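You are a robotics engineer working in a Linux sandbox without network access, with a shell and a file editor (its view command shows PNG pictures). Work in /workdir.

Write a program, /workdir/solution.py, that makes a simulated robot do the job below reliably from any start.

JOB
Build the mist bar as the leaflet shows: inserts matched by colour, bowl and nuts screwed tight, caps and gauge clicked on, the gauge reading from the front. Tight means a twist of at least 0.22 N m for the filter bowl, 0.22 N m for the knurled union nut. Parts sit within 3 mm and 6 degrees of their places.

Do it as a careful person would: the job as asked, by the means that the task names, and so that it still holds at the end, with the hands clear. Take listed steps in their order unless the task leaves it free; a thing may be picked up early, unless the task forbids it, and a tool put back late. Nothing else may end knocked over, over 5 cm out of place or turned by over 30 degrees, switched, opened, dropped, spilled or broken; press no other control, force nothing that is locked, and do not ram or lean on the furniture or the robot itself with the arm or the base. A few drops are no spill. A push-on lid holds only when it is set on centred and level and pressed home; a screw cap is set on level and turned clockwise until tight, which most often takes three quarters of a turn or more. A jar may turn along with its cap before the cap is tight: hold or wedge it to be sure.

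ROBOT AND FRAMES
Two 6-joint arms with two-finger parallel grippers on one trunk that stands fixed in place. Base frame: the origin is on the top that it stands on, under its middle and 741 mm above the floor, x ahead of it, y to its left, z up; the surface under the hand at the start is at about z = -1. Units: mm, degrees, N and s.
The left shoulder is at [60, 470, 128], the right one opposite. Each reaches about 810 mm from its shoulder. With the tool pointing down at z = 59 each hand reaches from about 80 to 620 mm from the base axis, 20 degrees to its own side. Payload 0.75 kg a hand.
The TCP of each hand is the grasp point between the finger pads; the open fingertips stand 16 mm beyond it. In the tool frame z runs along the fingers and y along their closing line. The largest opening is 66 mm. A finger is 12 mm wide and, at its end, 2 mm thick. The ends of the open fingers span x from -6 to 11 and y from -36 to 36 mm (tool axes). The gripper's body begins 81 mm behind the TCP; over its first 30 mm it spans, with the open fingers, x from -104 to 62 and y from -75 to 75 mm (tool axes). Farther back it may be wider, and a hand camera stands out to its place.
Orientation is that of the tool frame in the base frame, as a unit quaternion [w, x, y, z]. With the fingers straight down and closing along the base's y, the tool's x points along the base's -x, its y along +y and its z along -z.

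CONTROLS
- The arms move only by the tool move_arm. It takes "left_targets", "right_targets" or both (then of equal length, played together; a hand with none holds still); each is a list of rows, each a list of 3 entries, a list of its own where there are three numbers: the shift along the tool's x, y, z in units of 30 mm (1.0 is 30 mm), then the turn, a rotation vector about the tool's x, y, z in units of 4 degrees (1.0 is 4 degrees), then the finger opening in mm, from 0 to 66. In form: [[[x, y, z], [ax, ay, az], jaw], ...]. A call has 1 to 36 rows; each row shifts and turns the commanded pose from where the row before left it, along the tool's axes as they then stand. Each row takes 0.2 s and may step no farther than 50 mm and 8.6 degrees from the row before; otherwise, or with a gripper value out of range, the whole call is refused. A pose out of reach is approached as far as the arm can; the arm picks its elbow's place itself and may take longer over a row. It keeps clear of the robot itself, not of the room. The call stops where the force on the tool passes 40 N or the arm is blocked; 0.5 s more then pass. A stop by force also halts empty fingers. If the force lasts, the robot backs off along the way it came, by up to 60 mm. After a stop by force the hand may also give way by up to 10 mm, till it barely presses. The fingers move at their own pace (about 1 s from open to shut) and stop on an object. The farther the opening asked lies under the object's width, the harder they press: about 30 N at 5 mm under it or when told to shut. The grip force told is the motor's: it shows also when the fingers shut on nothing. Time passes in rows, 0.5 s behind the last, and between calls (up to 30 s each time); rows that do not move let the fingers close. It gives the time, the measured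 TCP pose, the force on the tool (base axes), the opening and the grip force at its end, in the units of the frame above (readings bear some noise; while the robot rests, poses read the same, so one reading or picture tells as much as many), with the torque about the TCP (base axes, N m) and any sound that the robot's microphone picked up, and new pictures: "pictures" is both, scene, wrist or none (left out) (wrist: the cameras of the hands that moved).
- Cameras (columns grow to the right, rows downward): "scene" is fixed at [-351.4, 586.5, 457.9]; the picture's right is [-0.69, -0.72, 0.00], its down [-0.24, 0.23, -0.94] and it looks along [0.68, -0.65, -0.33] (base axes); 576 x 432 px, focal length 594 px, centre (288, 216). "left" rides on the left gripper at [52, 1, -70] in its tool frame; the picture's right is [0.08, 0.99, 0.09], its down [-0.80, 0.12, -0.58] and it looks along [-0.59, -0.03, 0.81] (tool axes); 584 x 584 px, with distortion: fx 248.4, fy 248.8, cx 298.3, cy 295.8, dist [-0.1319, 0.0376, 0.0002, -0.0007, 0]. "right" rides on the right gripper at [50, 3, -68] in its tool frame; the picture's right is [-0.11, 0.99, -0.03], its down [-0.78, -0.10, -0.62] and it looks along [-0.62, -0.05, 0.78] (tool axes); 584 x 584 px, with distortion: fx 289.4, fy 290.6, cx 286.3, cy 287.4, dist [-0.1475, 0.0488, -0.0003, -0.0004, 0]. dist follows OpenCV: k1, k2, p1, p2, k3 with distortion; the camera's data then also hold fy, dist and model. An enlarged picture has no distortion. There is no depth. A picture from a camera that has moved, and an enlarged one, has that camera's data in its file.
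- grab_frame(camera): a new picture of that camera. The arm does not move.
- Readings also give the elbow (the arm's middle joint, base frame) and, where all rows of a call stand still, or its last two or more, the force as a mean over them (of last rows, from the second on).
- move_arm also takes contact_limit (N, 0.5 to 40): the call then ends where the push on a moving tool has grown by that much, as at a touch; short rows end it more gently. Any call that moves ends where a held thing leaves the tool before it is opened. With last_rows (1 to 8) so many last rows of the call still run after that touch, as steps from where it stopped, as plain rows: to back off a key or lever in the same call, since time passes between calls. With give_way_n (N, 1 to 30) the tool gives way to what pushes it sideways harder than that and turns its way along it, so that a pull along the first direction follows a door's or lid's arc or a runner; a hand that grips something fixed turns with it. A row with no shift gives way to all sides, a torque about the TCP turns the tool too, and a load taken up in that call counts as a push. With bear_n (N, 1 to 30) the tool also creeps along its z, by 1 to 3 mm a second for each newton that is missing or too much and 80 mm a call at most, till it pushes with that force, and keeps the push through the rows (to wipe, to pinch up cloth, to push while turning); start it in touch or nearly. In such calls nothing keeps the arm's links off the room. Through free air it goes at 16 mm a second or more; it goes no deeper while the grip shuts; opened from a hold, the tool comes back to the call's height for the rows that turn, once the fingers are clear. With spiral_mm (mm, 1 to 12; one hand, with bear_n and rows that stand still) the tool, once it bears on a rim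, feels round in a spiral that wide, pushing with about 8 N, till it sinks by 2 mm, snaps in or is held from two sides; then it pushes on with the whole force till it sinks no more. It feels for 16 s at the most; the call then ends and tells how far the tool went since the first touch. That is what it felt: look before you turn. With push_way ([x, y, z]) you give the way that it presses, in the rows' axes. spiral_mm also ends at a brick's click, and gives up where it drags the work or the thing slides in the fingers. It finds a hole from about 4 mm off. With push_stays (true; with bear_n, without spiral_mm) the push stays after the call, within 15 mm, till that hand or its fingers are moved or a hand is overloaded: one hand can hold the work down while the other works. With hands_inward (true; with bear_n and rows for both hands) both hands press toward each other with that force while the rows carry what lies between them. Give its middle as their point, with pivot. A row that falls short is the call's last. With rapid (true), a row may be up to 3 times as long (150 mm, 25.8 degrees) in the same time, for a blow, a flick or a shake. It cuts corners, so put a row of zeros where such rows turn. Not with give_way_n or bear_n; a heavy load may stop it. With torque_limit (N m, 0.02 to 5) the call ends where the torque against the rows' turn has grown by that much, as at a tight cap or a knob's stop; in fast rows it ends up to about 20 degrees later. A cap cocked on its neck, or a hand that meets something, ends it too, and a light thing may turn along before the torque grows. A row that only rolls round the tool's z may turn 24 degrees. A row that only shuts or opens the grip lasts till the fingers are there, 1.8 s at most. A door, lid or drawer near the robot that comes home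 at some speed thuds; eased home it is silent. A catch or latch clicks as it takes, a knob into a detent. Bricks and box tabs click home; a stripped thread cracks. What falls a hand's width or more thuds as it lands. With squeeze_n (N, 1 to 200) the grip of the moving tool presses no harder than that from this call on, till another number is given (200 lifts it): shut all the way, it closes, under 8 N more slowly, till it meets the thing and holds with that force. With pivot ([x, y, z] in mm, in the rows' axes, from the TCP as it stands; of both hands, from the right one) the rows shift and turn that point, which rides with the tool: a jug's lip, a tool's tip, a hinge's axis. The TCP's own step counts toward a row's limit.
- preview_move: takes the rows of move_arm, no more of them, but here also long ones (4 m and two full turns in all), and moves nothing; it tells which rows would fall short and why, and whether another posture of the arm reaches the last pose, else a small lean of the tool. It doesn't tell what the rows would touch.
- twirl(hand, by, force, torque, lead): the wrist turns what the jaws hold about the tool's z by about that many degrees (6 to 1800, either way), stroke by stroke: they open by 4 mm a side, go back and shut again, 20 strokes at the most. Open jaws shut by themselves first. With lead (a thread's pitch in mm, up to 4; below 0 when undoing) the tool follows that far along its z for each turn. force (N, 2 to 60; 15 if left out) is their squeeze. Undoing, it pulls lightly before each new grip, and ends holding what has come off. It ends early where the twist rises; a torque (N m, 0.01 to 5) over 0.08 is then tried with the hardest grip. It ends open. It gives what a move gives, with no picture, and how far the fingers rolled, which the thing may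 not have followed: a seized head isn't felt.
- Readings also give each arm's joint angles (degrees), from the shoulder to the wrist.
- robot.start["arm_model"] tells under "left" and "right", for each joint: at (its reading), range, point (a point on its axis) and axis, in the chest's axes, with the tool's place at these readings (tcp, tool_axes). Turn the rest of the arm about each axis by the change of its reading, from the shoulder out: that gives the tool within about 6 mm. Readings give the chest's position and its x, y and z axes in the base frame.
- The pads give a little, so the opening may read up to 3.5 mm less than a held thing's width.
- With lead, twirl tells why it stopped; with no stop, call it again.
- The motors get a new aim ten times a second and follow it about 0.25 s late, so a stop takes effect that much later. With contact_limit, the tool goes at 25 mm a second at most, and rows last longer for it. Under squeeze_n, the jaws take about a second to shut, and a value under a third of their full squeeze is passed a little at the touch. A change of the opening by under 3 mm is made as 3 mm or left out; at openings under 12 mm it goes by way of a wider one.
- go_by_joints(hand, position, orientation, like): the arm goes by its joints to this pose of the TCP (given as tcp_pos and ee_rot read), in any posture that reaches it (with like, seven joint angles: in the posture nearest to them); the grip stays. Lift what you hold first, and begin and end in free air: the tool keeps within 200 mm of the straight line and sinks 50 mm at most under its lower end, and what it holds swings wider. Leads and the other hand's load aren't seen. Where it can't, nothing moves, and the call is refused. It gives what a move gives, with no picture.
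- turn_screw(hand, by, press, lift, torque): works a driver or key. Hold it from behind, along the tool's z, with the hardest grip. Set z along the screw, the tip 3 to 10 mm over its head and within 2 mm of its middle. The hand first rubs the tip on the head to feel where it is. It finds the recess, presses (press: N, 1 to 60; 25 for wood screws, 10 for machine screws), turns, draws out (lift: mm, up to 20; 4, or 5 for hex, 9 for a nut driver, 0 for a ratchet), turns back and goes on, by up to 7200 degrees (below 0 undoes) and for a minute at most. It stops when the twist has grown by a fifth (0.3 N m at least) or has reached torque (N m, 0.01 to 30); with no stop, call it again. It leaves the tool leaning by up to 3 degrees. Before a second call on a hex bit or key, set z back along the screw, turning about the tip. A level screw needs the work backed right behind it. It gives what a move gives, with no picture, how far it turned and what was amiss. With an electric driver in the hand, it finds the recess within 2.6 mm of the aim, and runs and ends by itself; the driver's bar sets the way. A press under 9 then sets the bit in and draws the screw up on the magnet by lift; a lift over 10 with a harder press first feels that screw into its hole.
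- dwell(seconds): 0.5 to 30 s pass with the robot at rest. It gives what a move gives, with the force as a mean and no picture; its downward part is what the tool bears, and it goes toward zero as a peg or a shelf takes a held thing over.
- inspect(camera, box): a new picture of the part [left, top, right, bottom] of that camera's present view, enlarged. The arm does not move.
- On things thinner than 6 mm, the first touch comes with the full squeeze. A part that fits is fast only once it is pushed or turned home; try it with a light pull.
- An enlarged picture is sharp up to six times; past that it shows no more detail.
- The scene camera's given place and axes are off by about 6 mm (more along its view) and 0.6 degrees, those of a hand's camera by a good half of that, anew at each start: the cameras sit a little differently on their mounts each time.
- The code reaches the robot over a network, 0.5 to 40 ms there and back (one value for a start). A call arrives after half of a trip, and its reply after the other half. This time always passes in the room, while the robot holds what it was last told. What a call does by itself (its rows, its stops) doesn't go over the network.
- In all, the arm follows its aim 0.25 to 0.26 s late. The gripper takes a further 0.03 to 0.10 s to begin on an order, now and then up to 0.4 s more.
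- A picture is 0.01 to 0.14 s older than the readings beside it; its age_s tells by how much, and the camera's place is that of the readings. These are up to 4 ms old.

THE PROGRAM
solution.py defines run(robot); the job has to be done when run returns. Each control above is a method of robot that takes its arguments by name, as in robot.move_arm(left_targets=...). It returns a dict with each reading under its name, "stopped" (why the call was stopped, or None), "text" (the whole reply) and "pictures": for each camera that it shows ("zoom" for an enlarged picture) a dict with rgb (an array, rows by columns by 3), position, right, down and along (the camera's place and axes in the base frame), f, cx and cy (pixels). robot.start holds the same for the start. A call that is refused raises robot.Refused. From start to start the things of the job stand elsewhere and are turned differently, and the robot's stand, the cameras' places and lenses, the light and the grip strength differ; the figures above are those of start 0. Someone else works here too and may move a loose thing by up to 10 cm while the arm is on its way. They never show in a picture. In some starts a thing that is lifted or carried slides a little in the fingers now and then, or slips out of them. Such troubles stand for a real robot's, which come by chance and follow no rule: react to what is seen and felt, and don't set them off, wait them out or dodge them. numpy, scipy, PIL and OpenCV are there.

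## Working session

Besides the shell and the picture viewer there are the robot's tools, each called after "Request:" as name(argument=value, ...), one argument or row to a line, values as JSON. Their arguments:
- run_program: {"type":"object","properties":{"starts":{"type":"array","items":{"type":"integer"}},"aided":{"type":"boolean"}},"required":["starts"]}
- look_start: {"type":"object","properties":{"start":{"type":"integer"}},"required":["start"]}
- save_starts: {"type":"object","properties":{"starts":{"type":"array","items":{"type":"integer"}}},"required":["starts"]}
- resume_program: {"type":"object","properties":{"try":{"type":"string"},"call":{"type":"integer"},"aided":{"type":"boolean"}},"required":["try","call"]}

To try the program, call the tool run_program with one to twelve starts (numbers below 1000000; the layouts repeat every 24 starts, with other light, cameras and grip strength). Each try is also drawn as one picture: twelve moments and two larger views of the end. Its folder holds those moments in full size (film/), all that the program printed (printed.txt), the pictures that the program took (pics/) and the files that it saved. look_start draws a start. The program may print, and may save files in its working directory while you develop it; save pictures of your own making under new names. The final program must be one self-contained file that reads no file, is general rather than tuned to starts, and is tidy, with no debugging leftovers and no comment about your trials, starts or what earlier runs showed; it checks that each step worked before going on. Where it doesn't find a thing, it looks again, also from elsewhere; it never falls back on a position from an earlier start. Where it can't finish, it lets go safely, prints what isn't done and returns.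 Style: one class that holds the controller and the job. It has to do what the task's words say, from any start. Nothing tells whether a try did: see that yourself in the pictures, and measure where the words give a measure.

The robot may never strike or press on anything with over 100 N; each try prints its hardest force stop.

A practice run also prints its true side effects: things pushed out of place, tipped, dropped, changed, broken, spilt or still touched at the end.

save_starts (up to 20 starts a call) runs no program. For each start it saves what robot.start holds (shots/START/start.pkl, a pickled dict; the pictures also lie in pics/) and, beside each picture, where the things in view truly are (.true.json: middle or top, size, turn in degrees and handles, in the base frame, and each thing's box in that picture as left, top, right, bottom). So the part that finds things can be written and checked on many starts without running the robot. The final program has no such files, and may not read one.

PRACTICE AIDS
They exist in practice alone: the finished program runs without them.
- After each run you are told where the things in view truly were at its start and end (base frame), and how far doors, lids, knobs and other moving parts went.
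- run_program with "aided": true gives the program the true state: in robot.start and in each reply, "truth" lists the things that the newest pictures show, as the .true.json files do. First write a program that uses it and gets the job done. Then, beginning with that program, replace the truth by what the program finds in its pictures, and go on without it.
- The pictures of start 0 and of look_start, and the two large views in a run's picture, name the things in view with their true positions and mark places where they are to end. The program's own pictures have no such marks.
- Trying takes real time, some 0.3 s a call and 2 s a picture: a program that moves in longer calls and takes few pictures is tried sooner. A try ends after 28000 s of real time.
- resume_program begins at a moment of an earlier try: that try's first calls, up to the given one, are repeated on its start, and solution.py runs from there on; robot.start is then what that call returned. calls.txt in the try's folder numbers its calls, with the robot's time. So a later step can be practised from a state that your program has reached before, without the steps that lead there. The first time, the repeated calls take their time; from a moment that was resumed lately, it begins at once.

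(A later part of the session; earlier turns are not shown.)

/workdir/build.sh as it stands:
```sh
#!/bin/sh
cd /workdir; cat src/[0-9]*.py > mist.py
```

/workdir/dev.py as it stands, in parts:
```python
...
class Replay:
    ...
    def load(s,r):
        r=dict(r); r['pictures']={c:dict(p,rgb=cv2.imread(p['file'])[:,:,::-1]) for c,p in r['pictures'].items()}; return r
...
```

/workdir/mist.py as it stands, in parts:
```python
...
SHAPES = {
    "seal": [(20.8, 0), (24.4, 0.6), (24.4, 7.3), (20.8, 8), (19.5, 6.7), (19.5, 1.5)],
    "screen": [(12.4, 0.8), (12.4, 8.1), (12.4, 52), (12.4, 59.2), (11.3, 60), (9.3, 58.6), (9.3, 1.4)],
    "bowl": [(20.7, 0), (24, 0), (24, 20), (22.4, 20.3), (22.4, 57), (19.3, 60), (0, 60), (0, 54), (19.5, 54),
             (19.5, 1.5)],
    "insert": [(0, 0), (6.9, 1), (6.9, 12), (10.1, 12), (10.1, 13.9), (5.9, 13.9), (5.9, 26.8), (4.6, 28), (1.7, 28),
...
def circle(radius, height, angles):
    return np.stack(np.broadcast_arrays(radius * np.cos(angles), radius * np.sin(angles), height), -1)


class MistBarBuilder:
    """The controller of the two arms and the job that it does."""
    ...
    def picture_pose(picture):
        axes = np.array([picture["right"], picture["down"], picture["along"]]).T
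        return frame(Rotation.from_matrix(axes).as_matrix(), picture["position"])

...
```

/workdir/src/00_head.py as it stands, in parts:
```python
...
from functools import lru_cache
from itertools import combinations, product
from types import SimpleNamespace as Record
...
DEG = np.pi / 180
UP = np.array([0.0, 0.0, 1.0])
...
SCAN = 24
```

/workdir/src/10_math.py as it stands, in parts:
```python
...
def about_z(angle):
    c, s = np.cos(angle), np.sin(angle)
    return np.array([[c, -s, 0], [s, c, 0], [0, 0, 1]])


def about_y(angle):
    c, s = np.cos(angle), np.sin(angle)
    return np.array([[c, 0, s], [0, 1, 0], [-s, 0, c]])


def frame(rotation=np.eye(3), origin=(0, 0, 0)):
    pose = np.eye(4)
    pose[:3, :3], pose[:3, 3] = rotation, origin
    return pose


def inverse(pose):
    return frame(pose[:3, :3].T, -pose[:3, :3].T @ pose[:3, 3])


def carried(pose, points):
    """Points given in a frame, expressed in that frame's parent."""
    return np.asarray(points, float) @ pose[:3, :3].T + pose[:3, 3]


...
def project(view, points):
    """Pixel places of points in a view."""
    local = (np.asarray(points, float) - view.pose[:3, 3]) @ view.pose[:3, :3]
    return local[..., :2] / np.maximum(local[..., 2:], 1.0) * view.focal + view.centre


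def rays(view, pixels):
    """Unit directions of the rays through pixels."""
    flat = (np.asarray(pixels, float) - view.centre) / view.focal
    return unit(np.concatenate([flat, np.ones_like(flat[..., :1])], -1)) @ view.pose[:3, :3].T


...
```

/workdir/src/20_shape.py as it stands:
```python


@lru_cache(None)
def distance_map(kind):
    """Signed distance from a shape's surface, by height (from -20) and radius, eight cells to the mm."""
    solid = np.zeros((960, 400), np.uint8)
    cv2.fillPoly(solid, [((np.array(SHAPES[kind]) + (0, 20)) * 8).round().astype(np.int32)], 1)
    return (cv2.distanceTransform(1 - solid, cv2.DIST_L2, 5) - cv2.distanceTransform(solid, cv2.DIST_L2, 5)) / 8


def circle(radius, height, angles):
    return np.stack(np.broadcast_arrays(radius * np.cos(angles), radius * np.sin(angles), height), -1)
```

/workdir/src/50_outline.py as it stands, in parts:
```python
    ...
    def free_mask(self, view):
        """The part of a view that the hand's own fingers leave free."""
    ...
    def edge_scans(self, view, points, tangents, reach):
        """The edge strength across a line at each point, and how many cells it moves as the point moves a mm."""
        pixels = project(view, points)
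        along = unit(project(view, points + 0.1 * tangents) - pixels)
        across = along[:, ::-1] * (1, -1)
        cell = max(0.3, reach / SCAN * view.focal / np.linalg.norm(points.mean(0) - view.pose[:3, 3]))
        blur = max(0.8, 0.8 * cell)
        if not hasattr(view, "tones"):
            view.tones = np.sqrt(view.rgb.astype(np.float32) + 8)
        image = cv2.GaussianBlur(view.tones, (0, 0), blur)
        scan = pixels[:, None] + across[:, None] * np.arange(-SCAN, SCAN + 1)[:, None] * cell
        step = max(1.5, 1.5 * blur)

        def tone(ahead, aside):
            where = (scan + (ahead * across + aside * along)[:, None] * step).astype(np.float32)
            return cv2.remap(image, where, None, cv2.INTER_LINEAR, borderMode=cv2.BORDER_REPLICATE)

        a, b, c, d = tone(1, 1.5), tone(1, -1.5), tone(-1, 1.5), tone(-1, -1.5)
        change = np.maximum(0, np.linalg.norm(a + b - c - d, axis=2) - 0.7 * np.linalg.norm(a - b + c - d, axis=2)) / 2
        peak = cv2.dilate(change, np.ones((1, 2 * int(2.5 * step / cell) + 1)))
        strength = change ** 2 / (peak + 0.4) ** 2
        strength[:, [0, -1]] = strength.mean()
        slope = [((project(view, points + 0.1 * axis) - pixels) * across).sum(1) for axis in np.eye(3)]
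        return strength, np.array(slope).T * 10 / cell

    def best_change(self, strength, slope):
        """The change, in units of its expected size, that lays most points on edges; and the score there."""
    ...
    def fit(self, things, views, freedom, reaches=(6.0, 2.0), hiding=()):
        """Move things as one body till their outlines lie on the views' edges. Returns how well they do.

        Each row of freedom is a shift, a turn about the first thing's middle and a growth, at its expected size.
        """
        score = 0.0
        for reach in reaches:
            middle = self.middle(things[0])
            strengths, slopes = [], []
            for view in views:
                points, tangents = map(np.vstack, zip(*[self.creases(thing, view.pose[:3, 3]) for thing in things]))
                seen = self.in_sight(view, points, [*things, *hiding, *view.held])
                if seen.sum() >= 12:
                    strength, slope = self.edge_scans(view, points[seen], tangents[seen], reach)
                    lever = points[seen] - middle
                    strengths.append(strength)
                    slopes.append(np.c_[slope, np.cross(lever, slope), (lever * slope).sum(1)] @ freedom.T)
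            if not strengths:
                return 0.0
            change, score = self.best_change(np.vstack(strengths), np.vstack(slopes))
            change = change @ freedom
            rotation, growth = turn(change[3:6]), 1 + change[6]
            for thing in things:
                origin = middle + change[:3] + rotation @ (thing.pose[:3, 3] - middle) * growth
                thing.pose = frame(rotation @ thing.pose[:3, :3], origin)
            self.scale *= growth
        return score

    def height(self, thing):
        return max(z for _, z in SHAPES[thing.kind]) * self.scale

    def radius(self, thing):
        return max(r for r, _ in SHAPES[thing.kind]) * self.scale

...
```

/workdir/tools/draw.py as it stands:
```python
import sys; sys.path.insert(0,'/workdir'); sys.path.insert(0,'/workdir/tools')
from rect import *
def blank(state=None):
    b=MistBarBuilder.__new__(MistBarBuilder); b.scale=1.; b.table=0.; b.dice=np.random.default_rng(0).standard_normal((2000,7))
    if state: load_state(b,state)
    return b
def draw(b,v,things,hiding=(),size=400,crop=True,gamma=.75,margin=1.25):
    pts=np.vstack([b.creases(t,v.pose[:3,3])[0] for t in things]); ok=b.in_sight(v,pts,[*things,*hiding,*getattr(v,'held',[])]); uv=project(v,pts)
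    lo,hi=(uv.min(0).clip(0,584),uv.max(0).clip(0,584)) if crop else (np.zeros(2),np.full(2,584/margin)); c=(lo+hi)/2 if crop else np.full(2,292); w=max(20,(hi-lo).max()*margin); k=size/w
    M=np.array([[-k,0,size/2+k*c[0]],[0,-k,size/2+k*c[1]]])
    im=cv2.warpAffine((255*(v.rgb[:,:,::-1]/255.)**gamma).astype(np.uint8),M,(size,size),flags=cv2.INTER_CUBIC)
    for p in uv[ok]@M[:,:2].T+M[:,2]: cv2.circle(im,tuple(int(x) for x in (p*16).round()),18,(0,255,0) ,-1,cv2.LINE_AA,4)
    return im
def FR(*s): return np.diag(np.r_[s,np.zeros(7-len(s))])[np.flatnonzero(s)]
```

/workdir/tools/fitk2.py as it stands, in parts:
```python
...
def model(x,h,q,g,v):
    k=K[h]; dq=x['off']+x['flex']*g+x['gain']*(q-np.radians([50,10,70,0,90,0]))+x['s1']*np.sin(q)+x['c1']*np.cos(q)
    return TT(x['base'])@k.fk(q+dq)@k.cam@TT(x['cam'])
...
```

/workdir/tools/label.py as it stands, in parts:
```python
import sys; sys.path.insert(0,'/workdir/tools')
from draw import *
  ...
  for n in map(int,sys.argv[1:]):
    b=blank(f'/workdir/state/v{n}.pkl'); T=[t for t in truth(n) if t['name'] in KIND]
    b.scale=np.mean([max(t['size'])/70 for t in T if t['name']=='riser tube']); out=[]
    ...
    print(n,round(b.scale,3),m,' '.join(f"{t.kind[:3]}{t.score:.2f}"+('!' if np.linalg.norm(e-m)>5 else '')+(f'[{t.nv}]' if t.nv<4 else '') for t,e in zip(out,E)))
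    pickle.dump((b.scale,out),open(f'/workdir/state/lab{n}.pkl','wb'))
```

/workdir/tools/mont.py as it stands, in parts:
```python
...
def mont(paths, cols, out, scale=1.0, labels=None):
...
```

View /workdir/viz/a.png

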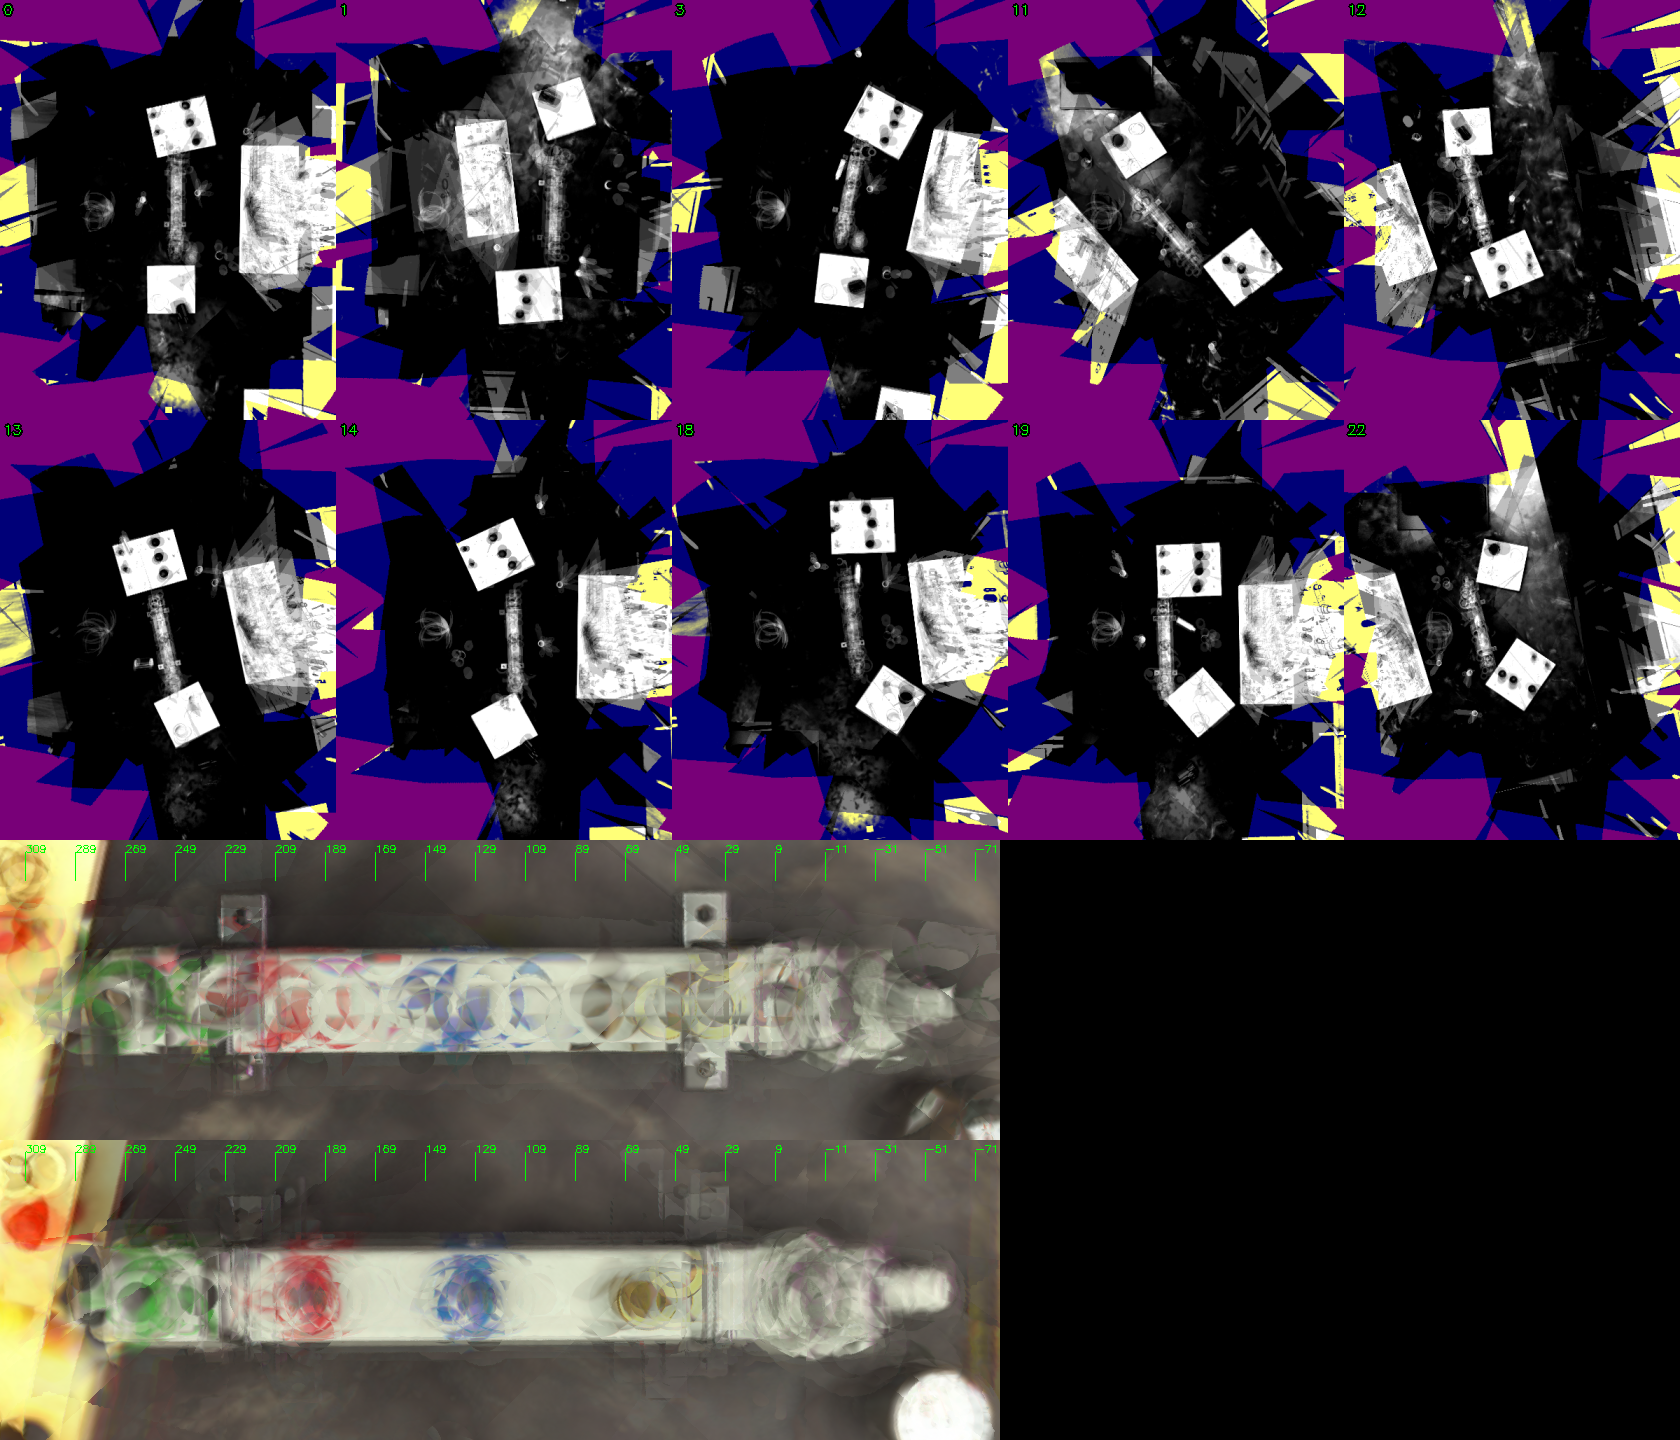

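```bash
cd /workdir && cat > src/07_bench.py <<'E'

# The tilts in degrees at which a part can rest, the height at which it shows best when it stands, and its tones.
RESTS = {"seal": (0,), "screen": (0, 90), "bowl": (0, 88, 180), "insert": (0, 74, 108), "riser": (0, 92),
         "nut": (0, 90, 180), "cap": (0, 90), "gauge": (0, 52, 90, 180)}
TELLTALE = {"seal": 7, "screen": 58, "bowl": 40, "insert": 15, "riser": 52, "nut": 17, "cap": 15, "gauge": 37}
TONES = {"seal": ["red"], "screen": ["white"], "bowl": ["blue"], "insert": ["blue", "red", "green"],
         "riser": ["white"] * 3, "nut": ["dark"] * 3, "cap": ["yellow"] * 3, "gauge": ["white"]}

# The bar, with x from the filter toward the outlets and its front toward -y: its necks, and boxes that hold it.
NECKS = [("filter", 0), ("socket", 67.5), ("port", 129.5), ("port", 191), ("port", 252.5)]
BAR_BOXES = [((-27, -18, 0), (277, 18, 45)), ((-60, -11, 12), (292, 11, 36)), ((28, -39, 0), (46, 39, 6)),
             ((213, -39, 0), (231, 39, 6)), ((28, -21, 0), (46, 21, 48)), ((213, -21, 0), (231, 21, 48))]
BOARD_SIZES, BOARD_TOP, HOLDER_TOP = [(220, 190), (170, 170)], 10.0, 19.0

# The plan of the bench on which pictures are compared: the size of a cell, its corner and its cells along x and y.
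CELL, PLAN_CORNER, PLAN_SIZE = 2.5, np.array([-350.0, -750.0]), (480, 600)
E
cat >> src/20_shape.py <<'E'


def box_corners(low, high):
    return np.array(list(product(*zip(low, high))), float)


def tone_of(tone, rgb):
    """How well, from 0 to 1, each pixel of a plan shows a tone. White, yellow and dark count against the surroundings."""
    red, green, blue = cv2.split(rgb.astype(np.float32))

    def standing_out(values, size):
        return cv2.morphologyEx(cv2.blur(values, (2, 2)), cv2.MORPH_TOPHAT, np.ones((size, size), np.uint8))

    measure, low, high = {
        "red": (lambda: (red - green - 0.6 * np.abs(green - blue)) / (red + 40), 0.13, 0.3),
        "green": (lambda: (green - np.maximum(red, blue)) / (green + 40), 0.06, 0.22),
        "blue": (lambda: (np.minimum(blue, 2 * green) - red) / (blue + 40), 0.17, 0.36),
        "pale": (lambda: red, 125, 170),
        "white": (lambda: standing_out(np.log(np.minimum(blue, 1.2 * red) + 20), 21), 0.25, 0.65),
        "yellow": (lambda: standing_out(np.minimum(red, green) - blue - np.maximum(0, red - green), 13), 10, 50),
        "dark": (lambda: standing_out(-np.log(np.maximum(np.maximum(red, green), blue) + 20), 21), 0.1, 0.8),
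    }[tone]
    return np.clip((measure() - low) / (high - low), 0, 1)


def stencil(kind, scale, tilt, yaw):
    """A filter that answers to a part's shape on the plan: its inside less the band around it."""
    radii, heights = np.array(SHAPES[kind]).T * scale
    x, y = np.meshgrid(*[np.arange(-22, 23) * CELL] * 2)
    if abs(np.cos(tilt)) > 0.5:
        outside = np.hypot(x, y) - radii.max()
        if radii.min() > 0:
            outside = np.maximum(outside, radii.min() - 1 - np.hypot(x, y))
        inside = outside < 0
    else:
        along, across = x * np.cos(yaw) + y * np.sin(yaw), y * np.cos(yaw) - x * np.sin(yaw)
        outside = np.maximum(np.abs(along) - heights.max() / 2, np.abs(across) - 0.9 * radii.max())
        inside = (outside < 0) & (np.abs(along) >= (21 * scale if kind == "screen" else 0))
    band = (outside > 2) & (outside < 10)
    return (inside / inside.sum() - 0.8 * band / band.sum()).astype(np.float32)


def peaks(values, count, least):
    """Rows and columns of the highest local peaks."""
    rows, columns = np.nonzero((values >= cv2.dilate(values, np.ones((13, 13)))) & (values > least))
    order = np.argsort(-values[rows, columns])[:count]
    return list(zip(rows[order], columns[order]))
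E
python - <<'E'
s=open('/workdir/src/50_outline.py').read()
old=s[s.index("        if not hasattr(view, \"tones\"):"):s.index("        def tone(ahead")]
new='''        scan = pixels[:, None] + across[:, None] * np.arange(-SCAN, SCAN + 1)[:, None] * cell
        step = max(1.5, 1.5 * blur)
        (left, top), (right, bottom) = np.maximum([scan.min((0, 1)) - 4 * step, scan.max((0, 1)) + 4 * step], 0).astype(int)
        image = cv2.GaussianBlur(np.sqrt(view.rgb[top:bottom, left:right].astype(np.float32) + 8), (0, 0), blur)
        scan -= left, top

'''
s=s.replace(old,new)
s=s.replace("            change, score = self.best_change(np.vstack(strengths), np.vstack(slopes))","            stride = 1 + sum(map(len, slopes)) // 500\n            change, score = self.best_change(np.vstack(strengths)[::stride], np.vstack(slopes)[::stride])")
open('/workdir/src/50_outline.py','w').write(s)
s=open('/workdir/src/10_math.py').read()
s+='''

def freedoms(shift, twist=(0, 0, 0), growth=0.0, axes=np.eye(3)):
    """Rows for a fit, from the expected shifts along and turns about some axes."""
    sizes = np.r_[shift, twist, growth]
    return np.diag(sizes)[sizes > 0] @ block_diag(axes[:3, :3].T, axes[:3, :3].T, 1)
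'''
open('/workdir/src/10_math.py','w').write(s)
E
cat > src/60_search.py <<'E'

    # ------------------------------------------------------------------ finding things

    def on_plan(self, view, image):
        """A view's image laid out on the plan of the bench."""
        lens = np.array([[view.focal, 0, view.centre[0]], [0, view.focal, view.centre[1]], [0, 0, 1]])
        grid = np.array([[CELL, 0, PLAN_CORNER[0]], [0, CELL, PLAN_CORNER[1]], [0, 0, self.table], [0, 0, 1]])
        return cv2.warpPerspective(image, lens @ inverse(view.pose)[:3] @ grid, PLAN_SIZE, None,
                                   cv2.WARP_INVERSE_MAP | cv2.INTER_LINEAR, cv2.BORDER_REPLICATE)

    def lay_out(self, views, blinds=()):
        """Put views on the plan, leaving out the fingers, the far room and these convex bodies."""
        for view in views:
            rows, columns = view.rgb.shape[:2]
            steep = rays(view, np.dstack(np.meshgrid(np.linspace(0, columns, 60), np.linspace(0, rows, 60))))[..., 2]
            view.open = self.free_mask(view) * (cv2.resize(steep, (columns, rows)) < -0.45)
            for points in blinds:
                points = points[carried(inverse(view.pose), points)[:, 2] > 20]
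                if len(points):
                    cv2.fillConvexPoly(view.open, cv2.convexHull(project(view, points).astype(np.int32)), 0)
            blur = 0.4 * CELL * view.focal / (view.pose[2, 3] - self.table)
            view.plan = self.on_plan(view, cv2.GaussianBlur(view.rgb, (0, 0), blur))
            view.covers, view.tones = self.on_plan(view, view.open * 255), {}

    def tone_map(self, views, tone, height, unseen=0.0):
        """For each cell at a height over the bench, how far the views agree that it has a tone."""
        total = np.zeros(PLAN_SIZE[::-1] + (2,), np.float32) + np.float32([60 * unseen, 60])
        for view in views:
            if tone not in view.tones:
                view.tones[tone] = np.dstack([tone_of(tone, view.plan) * view.covers, view.covers]).astype(np.uint8)
            part = height / (view.pose[2, 3] - self.table)
            lift = np.c_[np.eye(2) * (1 - part), (view.pose[:2, 3] - PLAN_CORNER) / CELL * part]
            total += cv2.warpAffine(view.tones[tone], lift, PLAN_SIZE)
        return total[..., 0] / total[..., 1]

    def cell_place(self, row, column, height=0.0):
        return np.r_[PLAN_CORNER + CELL * np.array([column, row]), self.table + height]

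    def best_views(self, views, place, count=4):
        """The views that show a place largest."""
        def worth(view):
            pixels = project(view, place + box_corners([-8] * 3, [8] * 3)).round()
            column, row = np.clip(pixels, 0, np.array(view.open.shape[::-1]) - 1).astype(int).T
            return (view.open[row, column].mean() - 0.7) * view.focal / np.linalg.norm(view.pose[:3, 3] - place)
        return sorted([view for view in views if worth(view) > 0], key=worth, reverse=True)[:count]

    def find_bar(self, views):
        """Find the row of three coloured rings, and from it the bar's pose and the size of the kit."""
        rings = []
        for tone in TONES["insert"]:
            answer = cv2.filter2D(self.tone_map(views, tone, 47), -1, stencil("nut", 1.07, 0, 0))
            rings.append([(tone, self.cell_place(*cell)) for cell in peaks(answer, 5, 0.1)])
        best = 0.3
        for trio in product(*rings):
            for (first, a), (second, b), (third, c) in permutations(trio):
                self.scale = np.linalg.norm(c - a) / (NECKS[4][1] - NECKS[2][1])
                if abs(self.scale - 1) > 0.15 or np.linalg.norm((a + c) / 2 - b) > 7:
                    continue
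                heading = about_z(np.arctan2(*(c - a)[1::-1]))
                necks = [Record(kind=kind, tone=tone, pose=frame(heading, b + heading[:, 0] * (x - NECKS[3][1]) * self.scale))
                         for (kind, x), tone in zip(NECKS, (None, None, first, second, third))]
                score = self.fit(necks[2:] + necks[:2], views, freedoms((3, 3, 3), (0, 0, 0.02), 0.02), (8, 3, 1.5))
                if score > best:
                    best, self.necks, scale = score, necks, self.scale
        self.scale = scale if self.necks else 1.0
        return bool(self.necks)

    def find_rectangle(self, pale, sizes, yaws, near):
        """The pose and size of the rectangle, within some distance of a place, that stands out most on a map."""
        best, cell, half = (-np.inf,), 4.0, 180
        offsets = (np.arange(2 * half) - half) * cell
        far = np.hypot(*np.meshgrid(offsets, offsets)) > near[1]
        for yaw in yaws:
            axes = about_z(yaw)[:2, :2]
            sampling = np.c_[axes * cell, near[0][:2] - PLAN_CORNER - axes @ [half * cell] * 2 if False else
                             near[0][:2] - PLAN_CORNER - axes.sum(1) * half * cell] / CELL
            turned = cv2.warpAffine(pale, sampling, (2 * half, 2 * half), flags=cv2.WARP_INVERSE_MAP | cv2.INTER_LINEAR)
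            for size in sizes:
                cells = (np.array(size) / cell / 2).astype(int) * 2 + 1
                inner, outer = (cv2.boxFilter(turned, -1, tuple(cells + extra), normalize=False) for extra in (0, 8))
                answer = inner / cells.prod() - (outer - inner) / ((cells + 8).prod() - cells.prod()) - far
                row, column = np.unravel_index(answer.argmax(), answer.shape)
                if answer[row, column] > best[0]:
                    middle = np.r_[near[0][:2] + axes @ offsets[[column, row]], self.table]
                    best = answer[row, column], frame(about_z(yaw), middle), np.array(size, float)
        return best

    def find_furniture(self, views):
        """Find the leaflet's stand behind the bar and the two boards."""
        pale = self.tone_map(views, "pale", 6, unseen=0.5)
        bar = self.necks[2].pose
        yaw = np.arctan2(bar[1, 0], bar[0, 0])
        sizes = [(width, 0.46 * width) for width in range(364, 490, 16)]
        self.stand = self.find_rectangle(pale, sizes, yaw + np.arange(-30, 31, 1.5) * DEG, (carried(bar, (0, 330, 0)), 200))
        self.boards = []
        for size in BOARD_SIZES:
            score, pose, size = self.find_rectangle(pale, [np.array(size) * self.scale], np.arange(0, 180, 2) * DEG,
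                                                    (bar[:3, 3], 560))
            self.boards.append((score, pose, size))
            corners = (carried(pose, box_corners(np.r_[-size / 2, 0], np.r_[size / 2, 0]))[:, :2] - PLAN_CORNER) / CELL
            cv2.fillConvexPoly(pale, cv2.convexHull(corners.astype(np.int32)), 0)

    def resting(self, kind, tone, tilt, yaw, place):
        """A part that rests with its middle over a place."""
        thing = Record(kind=kind, tone=tone, pose=frame(about_z(yaw) @ about_y(tilt)))
        radii, heights = np.array(SHAPES[kind]).T * self.scale
        lowest = (heights * np.cos(tilt) - radii * np.sin(tilt)).min()
        thing.pose[:3, 3] = place - self.middle(thing) * (1, 1, 0) - UP * lowest
        return thing

    def guesses(self, views, kind, tone, tilt, count):
        """Parts at the places where the views agree on the right tone in the right shape."""
        lying = 0 < tilt < np.pi
        level = self.middle(self.resting(kind, tone, tilt, 0, np.zeros(3)))[2] if tilt else TELLTALE[kind] * self.scale
        choices, answers = [], []
        for support in np.array([0, BOARD_TOP, HOLDER_TOP][:3 if kind in ("seal", "gauge") else 2]) * self.scale:
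            tones = self.tone_map(views, tone, support + level)
            for yaw in np.arange(0, np.pi, np.pi / 10) if lying else [0]:
                choices.append((support, yaw))
                answers.append(cv2.filter2D(tones, -1, stencil(kind, self.scale, tilt, yaw)))
        answers = np.array(answers)
        for row, column in peaks(answers.max(0), count, 0.08):
            order = np.argsort(-answers[:, row, column])
            support, yaw = choices[order[0]]
            turns = 1 if not lying else 2 if kind in ("riser", "screen") else 8
            for extra in np.arange(turns) * 2 * np.pi / turns:
                guess = self.resting(kind, tone, tilt, yaw + extra, self.cell_place(row, column, support))
                guess.likeness = answers[order[0], row, column]
                yield guess

    def overlap(self, a, b):
        """Whether two things claim the same room."""
        for one, another in ((a, b), (b, a)):
            x, y, z = carried(inverse(one.pose), carried(another.pose, np.outer([.1, .3, .5, .7, .9], UP) * self.height(another))).T
            if np.any((np.hypot(x, y) < self.radius(one) + 0.4 * self.radius(another)) & (z > -3) & (z < self.height(one) + 3)):
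                return True
        return False

    def take_stock(self, views):
        """Look in these views for all parts whose place isn't known: first for standing ones, then in any pose."""
        found = []
        for standing, least in ((True, 0.56), (False, 0.40)):
            missing = [(part.kind, part.tone) for part in self.parts if part.pose is None]
            known = self.necks + [part for part in self.parts if part.pose is not None]
            for kind, tone in sorted(set(missing)):
                for tilt in RESTS[kind][:1] if standing else RESTS[kind][1:]:
                    for guess in self.guesses(views, kind, tone, tilt * DEG, 8 if standing else 5):
                        if any(self.overlap(guess, thing) for thing in known):
                            continue
                        best = self.best_views(views, self.middle(guess))
                        twist = (0.2, 0.08, 0) if 0 < tilt < 180 else (0, 0, 0)
                        freedom = np.vstack([freedoms((4, 4, 4)), freedoms((0, 0, 0), twist, axes=guess.pose)])
                        guess.score = self.fit([guess], best, freedom, (8, 4, 2))
                        guess.worth = guess.score + 0.3 * guess.likeness - 0.06 * (len(best) < 2)
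                        guess.nv = len(best)
                        found.append(guess)
            for guess in sorted(found, key=lambda guess: -guess.worth):
                known = self.necks + [part for part in self.parts if part.pose is not None]
                free = [part for part in self.parts if part.pose is None and (part.kind, part.tone) == (guess.kind, guess.tone)]
                if free and guess.worth > least and not any(self.overlap(guess, thing) for thing in known):
                    free[0].pose = guess.pose
                    free[0].guess = guess
        return found
E
sed -i 's/from itertools import combinations, product/from itertools import combinations, permutations, product/' src/00_head.py
python - <<'E'
s=open('/workdir/src/60_search.py').read()
s=s.replace("""near[0][:2] - PLAN_CORNER - axes @ [half * cell] * 2 if False else
                             near""","near")
open('/workdir/src/60_search.py','w').write(s)
E
./build.sh; cat > tools/t_find.py <<'E'
import sys; sys.path.insert(0,'/workdir/tools')
from label import *
for n in map(int,sys.argv[1:]):
    b=blank(f'/workdir/state/v{n}.pkl'); z=b.landmarks[:,2]; b.table=np.median(z[np.abs(z+4)<10]); V=b.survey_views; t0=time.time(); b.necks=[]
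    sc,L=pickle.load(open(f'/workdir/state/lab{n}.pkl','rb')); o=[]
    b.lay_out(V); ok=b.find_bar(V); t1=time.time(); b.find_furniture(V); t2=time.time()
    o.append(f"== {n} {b.scale:.3f}/{sc:.3f} fil {b.necks[0].pose[:3,3]} p3 {b.necks[4].pose[:2,3]} reach {[round(min(np.linalg.norm((k.pose[:3,3]-a.shoulder)[:2]) for a in b.arms.values())) for k in b.necks]} {[k.tone[0] for k in b.necks[2:]]} "+' '.join(f'{s:.2f} {p[:2,3].round()} {z[0]:.0f}' for s,p,z in [b.stand]+b.boards))
    _,p,(w,d)=b.stand; tent=carried(p,[[x,y,z] for x in np.linspace(-w/2-8,w/2+8,20) for y,z in np.vstack([np.linspace((-d/2-4,0),(-d/2+.365*w,.64*w),10),np.linspace((-d/2+.365*w,.64*w),(d/2+5,0),10)])])
    bar=[carried(b.necks[0].pose,box_corners(*bx)*b.scale) for bx in BAR_BOXES]
    b.lay_out(V,[tent]+bar); b.parts=[Record(kind=k,tone=t,pose=None) for k in TONES for t in TONES[k]]
    F=b.take_stock(V); good=lambda g:any(l.kind==g.kind and np.linalg.norm(b.middle(l)-b.middle(g))<7 and abs(l.pose[:3,2]@g.pose[:3,2])>.95 for l in L)
    o.append(f'{t1-t0:.0f}+{t2-t1:.0f}+{time.time()-t2:.0f}s {len(F)} '+' '.join(p.kind[:3]+('-MISSING' if p.pose is None else f"{p.guess.score:.2f}/{p.guess.likeness:.2f}".replace('0.','.')+('' if good(p) else '-WRONG')) for p in b.parts))
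    o.append('   false: '+' '.join(f"{g.kind}{np.arccos(g.pose[2,2].clip(-1,1))/DEG:.0f}:{g.score:.2f}/{g.likeness:.2f}[{g.nv}]@{next((l.kind for l in L if b.overlap(l,g)),b.middle(g).round())}" for g in sorted(F,key=lambda g:-g.worth) if not good(g) and g.worth>.38)[:330])
    print('\n'.join(o),flush=True)
E
(python tools/t_find.py 0 1 3 11 12 & python tools/t_find.py 13 14 18 19 22; wait)
```

```text
== 0 0.998/1.000 fil [273.98  88.58   0.15] p3 [ 275.34 -163.45] reach [437, 497, 480, 426, 375] ['b', 'r', 'g'] 0.45 [612.  -3.] 460 0.77 [ 297. -299.] 220 0.78 [259. 283.] 170
4+1+15s 121 sea.44/.52 scr.43/.75 bow.51/.73 ins.43/.86 ins.41/.80 ins.43/.88 ris.53/.73 ris.50/.69 ris.51/.60 nut.67/.68 nut.63/.67 nut.61/.62 cap.43/.60 cap.39/.65 cap.36/.67 gau.52/.84
   false: bowl70:0.46/0.38[1]@[285. 750.  21.] screen0:0.42/0.48[1]@[658. 689.  40.] bowl0:0.28/0.58[4]@bowl bowl92:0.38/0.38[1]@[278. 739.  32.] bowl91:0.21/0.73[4]@bowl bowl88:0.37/0.38[1]@[278. 740.  24.] bowl87:0.20/0.73[4]@bowl cap0:0.22/0.64[4]@[ 181. -355.    3.] bowl0:0.22/0.61[4]@bowl riser0:0.22/0.61[4]@screen bowl84:0.34/0.38[1
== 13 1.042/1.043 fil [262.92 162.3   -8.13] p3 [205.95 -94.64] reach [369, 421, 473, 466, 403] ['b', 'r', 'g'] 0.44 [590. -11.] 460 0.78 [ 185. -243.] 229 0.85 [317. 301.] 177
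3+1+20s 129 sea.43/.48 scr.54/.75 bow.45/.73 ins.46/.80 ins.43/.84 ins.48/.89 ris.52/.63 ris.51/.65 ris-MISSING nut.71/.72 nut.68/.74 nut.69/.71 cap.37/.63-WRONG cap.38/.58 cap.36/.57 gau.45/.49
   false: screen89:0.48/0.68[1]@[654. 744.  14.] screen90:0.45/0.68[1]@[657. 748.  13.] cap75:0.37/0.63[4]@[ 108. -136.   -2.] cap94:0.36/0.63[4]@[ 108. -134.   -1.] cap103:0.32/0.63[4]@cap screen88:0.29/0.69[4]@[ 131. -143.   -1.] cap83:0.30/0.63[4]@[ 109. -135.   -2.] cap100:0.30/0.63[4]@cap cap83:0.31/0.61[4]@[  64. -295.   -2.] screen
== 1 1.056/1.057 fil [ 416.85 -137.48   -4.32] p3 [407.64 129.12] reach [488, 537, 587, 536, 487] ['b', 'r', 'g'] 0.55 [ 183. -109.] 428 0.73 [338. 309.] 232 0.57 [ 463. -362.] 180
3+1+10s 77 sea.39/.72 scr.49/.70 bow.50/.72 ins.47/.74 ins.43/.78 ins.43/.73 ris.60/.63 ris.55/.62 ris.43/.79 nut.68/.68 nut.70/.63 nut.68/.66 cap.44/.71 cap.40/.78 cap.39/.62 gau.53/.81
   false: gauge0:0.32/0.48[4]@seal riser0:0.32/0.58[1]@[-300.   56.   48.] screen0:0.34/0.50[1]@[ 690. -695.   22.] bowl90:0.19/0.72[4]@bowl cap0:0.29/0.60[1]@[-175. -480.    9.] cap0:0.22/0.63[4]@[435. 211.  -0.] bowl79:0.17/0.72[4]@bowl riser0:0.26/0.59[1]@[-303.  283.   26.]
== 14 1.043/1.029 fil [281.62 166.44   1.27] p3 [271.85 -96.64] reach [376, 433, 489, 487, 429] ['b', 'r', 'g'] 0.43 [618.  35.] 476 0.79 [ 219. -270.] 229 0.84 [250. 340.] 177
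3+1+15s 110 sea.43/.40 scr.41/.72 bow.53/.78 ins.48/.77 ins.43/.85 ins.44/.85 ris.53/.63 ris.50/.69 ris.48/.70 nut.70/.67 nut.67/.61 nut.63/.67 cap.31/.57-WRONG cap.30/.53 cap.31/.50 gau.43/.54
   false: cap94:0.31/0.57[2]@[ 114. -313.   15.] cap92:0.28/0.55[3]@cap cap96:0.28/0.55[3]@cap cap89:0.26/0.59[4]@cap riser0:0.24/0.63[4]@screen cap103:0.26/0.55[3]@cap cap102:0.26/0.55[3]@cap cap97:0.24/0.59[4]@cap cap92:0.24/0.59[4]@cap bowl90:0.19/0.78[3]@bowl cap83:0.25/0.55[3]@cap bowl86:0.18/0.78[3]@bowl cap100:0.23/0.59[4]@cap cap7
== 3 1.035/1.029 fil [254.85  42.61  -7.02] p3 [ 304.95 -213.99] reach [470, 490, 440, 394, 354] ['b', 'r', 'g'] 0.51 [638. -47.] 476 0.76 [ 406. -317.] 228 0.80 [257. 250.] 176
2+1+17s 135 sea.43/.66 scr.45/.68 bow.48/.73 ins.43/.75-WRONG ins.38/.80 ins.42/.82 ris.51/.69 ris.41/.69 ris.55/.84 nut.61/.65 nut.61/.65 nut.56/.70 cap.37/.65 cap.31/.58-WRONG cap.31/.57 gau.48/.85
   false: insert0:0.43/0.75[4]@[ 356. -410.   17.] riser91:0.36/0.84[4]@riser cap0:0.31/0.58[4]@cap riser90:0.26/0.64[3]@[ 295. -277.    1.] riser89:0.33/0.61[1]@[ 679. -709.    5.] riser94:0.32/0.61[1]@[ 683. -710.    9.] riser93:0.24/0.64[3]@[ 298. -276.    1.] cap0:0.31/0.61[1]@[742. 581.  10.] cap93:0.25/0.59[4]@[219. 325.  -6.] riser
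== 18 1.055/1.057 fil [299.45  86.82   3.07] p3 [ 266.98 -177.64] reach [452, 509, 476, 416, 358] ['b', 'r', 'g'] 0.43 [617. -37.] 444 0.75 [ 331. -375.] 232 0.74 [427. 246.] 179
3+1+10s 84 sea.44/.74 scr.47/.79 bow.51/.66 ins.43/.76 ins.40/.80 ins.43/.86 ris.55/.72 ris.55/.66 ris.55/.83 nut.69/.68 nut.66/.71 nut.60/.64 cap.46/.81 cap.43/.84 cap.43/.81 gau.47/.60
   false: gauge0:0.37/0.47[4]@seal riser94:0.28/0.67[4]@cap gauge0:0.37/0.54[1]@[774. 677.  30.] screen0:0.34/0.43[2]@[647. 644.  53.] gauge0:0.34/0.55[1]@[753. 672.  45.] riser95:0.24/0.67[4]@[ 255. -282.   11.] riser0:0.23/0.70[4]@screen gauge0:0.33/0.49[1]@[703. 662.  45.] riser96:0.28/0.66[1]@[ 661. -707.   22.] insert0:0.45/0.08[1]@[
== 19 1.053/1.043 fil [213.97 191.45   0.08] p3 [206.59 -74.25] reach [318, 381, 441, 484, 422] ['b', 'r', 'g'] 0.47 [580.  49.] 460 0.72 [ 297. -216.] 232 0.83 [334. 259.] 179
2+1+17s 126 sea.38/.60 scr.48/.80 bow.56/.70 ins.45/.76 ins.48/.85 ins.47/.83 ris.52/.71 ris.50/.61 ris.55/.81 nut.66/.62 nut.55/.59 nut.54/.50 cap.39/.69-WRONG cap.35/.51 cap.27/.63-WRONG gau.46/.47
   false: cap62:0.39/0.69[4]@[ 400. -136.    7.] riser0:0.44/0.60[1]@[759. 701.  33.] cap106:0.31/0.69[4]@[ 401. -137.    5.] cap104:0.25/0.69[4]@[ 398. -134.    8.] riser94:0.27/0.63[4]@[ 373. -133.    7.] cap88:0.27/0.63[4]@cap cap93:0.28/0.57[3]@[ 202. -123.   18.] cap92:0.28/0.57[3]@insert cap90:0.26/0.63[4]@cap cap104:0.28/0.55[3]@ca
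== 11 1.026/1.014 fil [138.21 -37.93  -6.31] p3 [305.64 159.86] reach [439, 471, 438, 413, 396] ['b', 'r', 'g'] 0.50 [-106.  154.] 476 0.75 [489. 207.] 226 0.61 [  97. -232.] 174
3+1+24s 179 sea.40/.51 scr.45/.68 bow.50/.52 ins.45/.74 ins.36/.75 ins.40/.75 ris.50/.70 ris.47/.67 ris.47/.67 nut.68/.58 nut.61/.64 nut.55/.56 cap.40/.54 cap.39/.53 cap.27/.64-WRONG gau.31/.49-WRONG
   false: cap105:0.33/0.57[4]@cap gauge42:0.33/0.55[2]@seal gauge46:0.32/0.55[2]@seal gauge43:0.32/0.55[2]@seal gauge36:0.32/0.55[2]@seal cap106:0.31/0.57[4]@cap cap105:0.30/0.60[4]@cap cap92:0.29/0.60[4]@cap cap91:0.27/0.64[4]@[358. 200.  -1.] cap89:0.29/0.60[4]@cap cap94:0.28/0.60[4]@cap gauge41:0.30/0.55[2]@seal cap91:0.29/0.57[4]@cap 
== 12 0.982/0.971 fil [  94.6  -161.11   -5.2 ] p3 [154.05  79.52] reach [311, 377, 437, 456, 402] ['b', 'r', 'g'] 0.47 [-197.   25.] 476 0.75 [231. 191.] 216 0.63 [  92. -280.] 167
2+1+13s 115 sea.37/.35 scr.53/.78 bow.47/.78 ins.44/.84 ins.40/.84 ins.41/.89 ris.52/.72 ris.52/.64 ris.45/.67 nut.70/.66 nut.69/.66 nut.68/.64 cap.56/.59-WRONG cap.45/.62-WRONG cap.43/.57-WRONG gau.50/.77
   false: cap89:0.56/0.59[1]@[723. 709.  10.] cap90:0.56/0.59[1]@[721. 707.   8.] cap90:0.45/0.62[1]@[786. 294.   1.] cap93:0.43/0.59[1]@[727. 711.   8.] cap90:0.42/0.62[1]@[785. 295.   2.] cap0:0.43/0.57[1]@[805. 282.  13.] cap97:0.42/0.59[1]@[726. 708.   9.] cap90:0.42/0.59[1]@[724. 708.  10.] cap84:0.33/0.62[4]@cap cap97:0.37/0.59[1]@[
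== 22 0.931/0.929 fil [ 109.51 -128.83   -0.46] p3 [165.3   99.66] reach [345, 407, 465, 436, 385] ['b', 'r', 'g'] 0.56 [-210.   29.] 476 0.74 [277. 154.] 205 0.65 [ 214. -234.] 158
2+1+19s 185 sea.40/.26 scr.44/.80 bow.44/.53 ins.40/.83 ins.41/.84 ins.43/.87 ris.52/.61 ris.51/.64 ris.46/.70 nut.65/.74 nut.65/.69 nut.64/.67 cap.53/.61-WRONG cap.37/.62 cap.36/.62 gau.48/.59-WRONG
   false: cap83:0.53/0.61[1]@[ 670. -655.   11.] gauge90:0.48/0.59[1]@[ 156. -715.   20.] gauge98:0.47/0.59[1]@[ 166. -713.   21.] gauge41:0.47/0.58[1]@[ -79. -484.   26.] cap87:0.42/0.61[1]@[ 674. -658.   19.] cap102:0.42/0.61[1]@[ 673. -655.    9.] cap93:0.41/0.61[1]@[ 678. -659.   14.] cap99:0.32/0.69[4]@cap cap90:0.32/0.69[4]@cap cap8
```

```bash
cd /workdir
python - <<'E'
import sys; sys.path.insert(0,'/workdir/tools')
from draw import *
ims=[]
for n in (17,4,6,3,11,20):
    p=pickle.load(open(f'shots/{n}/start.pkl','rb'))['pictures']['scene']; v=Record(pose=MistBarBuilder.picture_pose(p),focal=p['f'],centre=np.array([p['cx'],p['cy']])); im=(255*(p['rgb'][:,:,::-1]/255)**.6).astype(np.uint8)
    A=np.arange(0,6.28,.3); pts=[circle(52,z,A) for z in(0,40)]+[circle(40,75,A)]+[circle(20,z,A)+[-(z-60)*.45,0,0] for z in(120,200,280,360,440)]
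    for s in(1,-1): pts+=[circle(r,z,A)+[60,470*s,0] for r,z in((110,0),(70,60),(55,128))]
    for q in project(v,np.vstack(pts)): cv2.circle(im,tuple(int(x) for x in q.clip(-99,999)),1,(0,255,0),-1)
    ims.append(im)
mont(ims,3,'viz/a.png')
E
```

```text
(no output)
```

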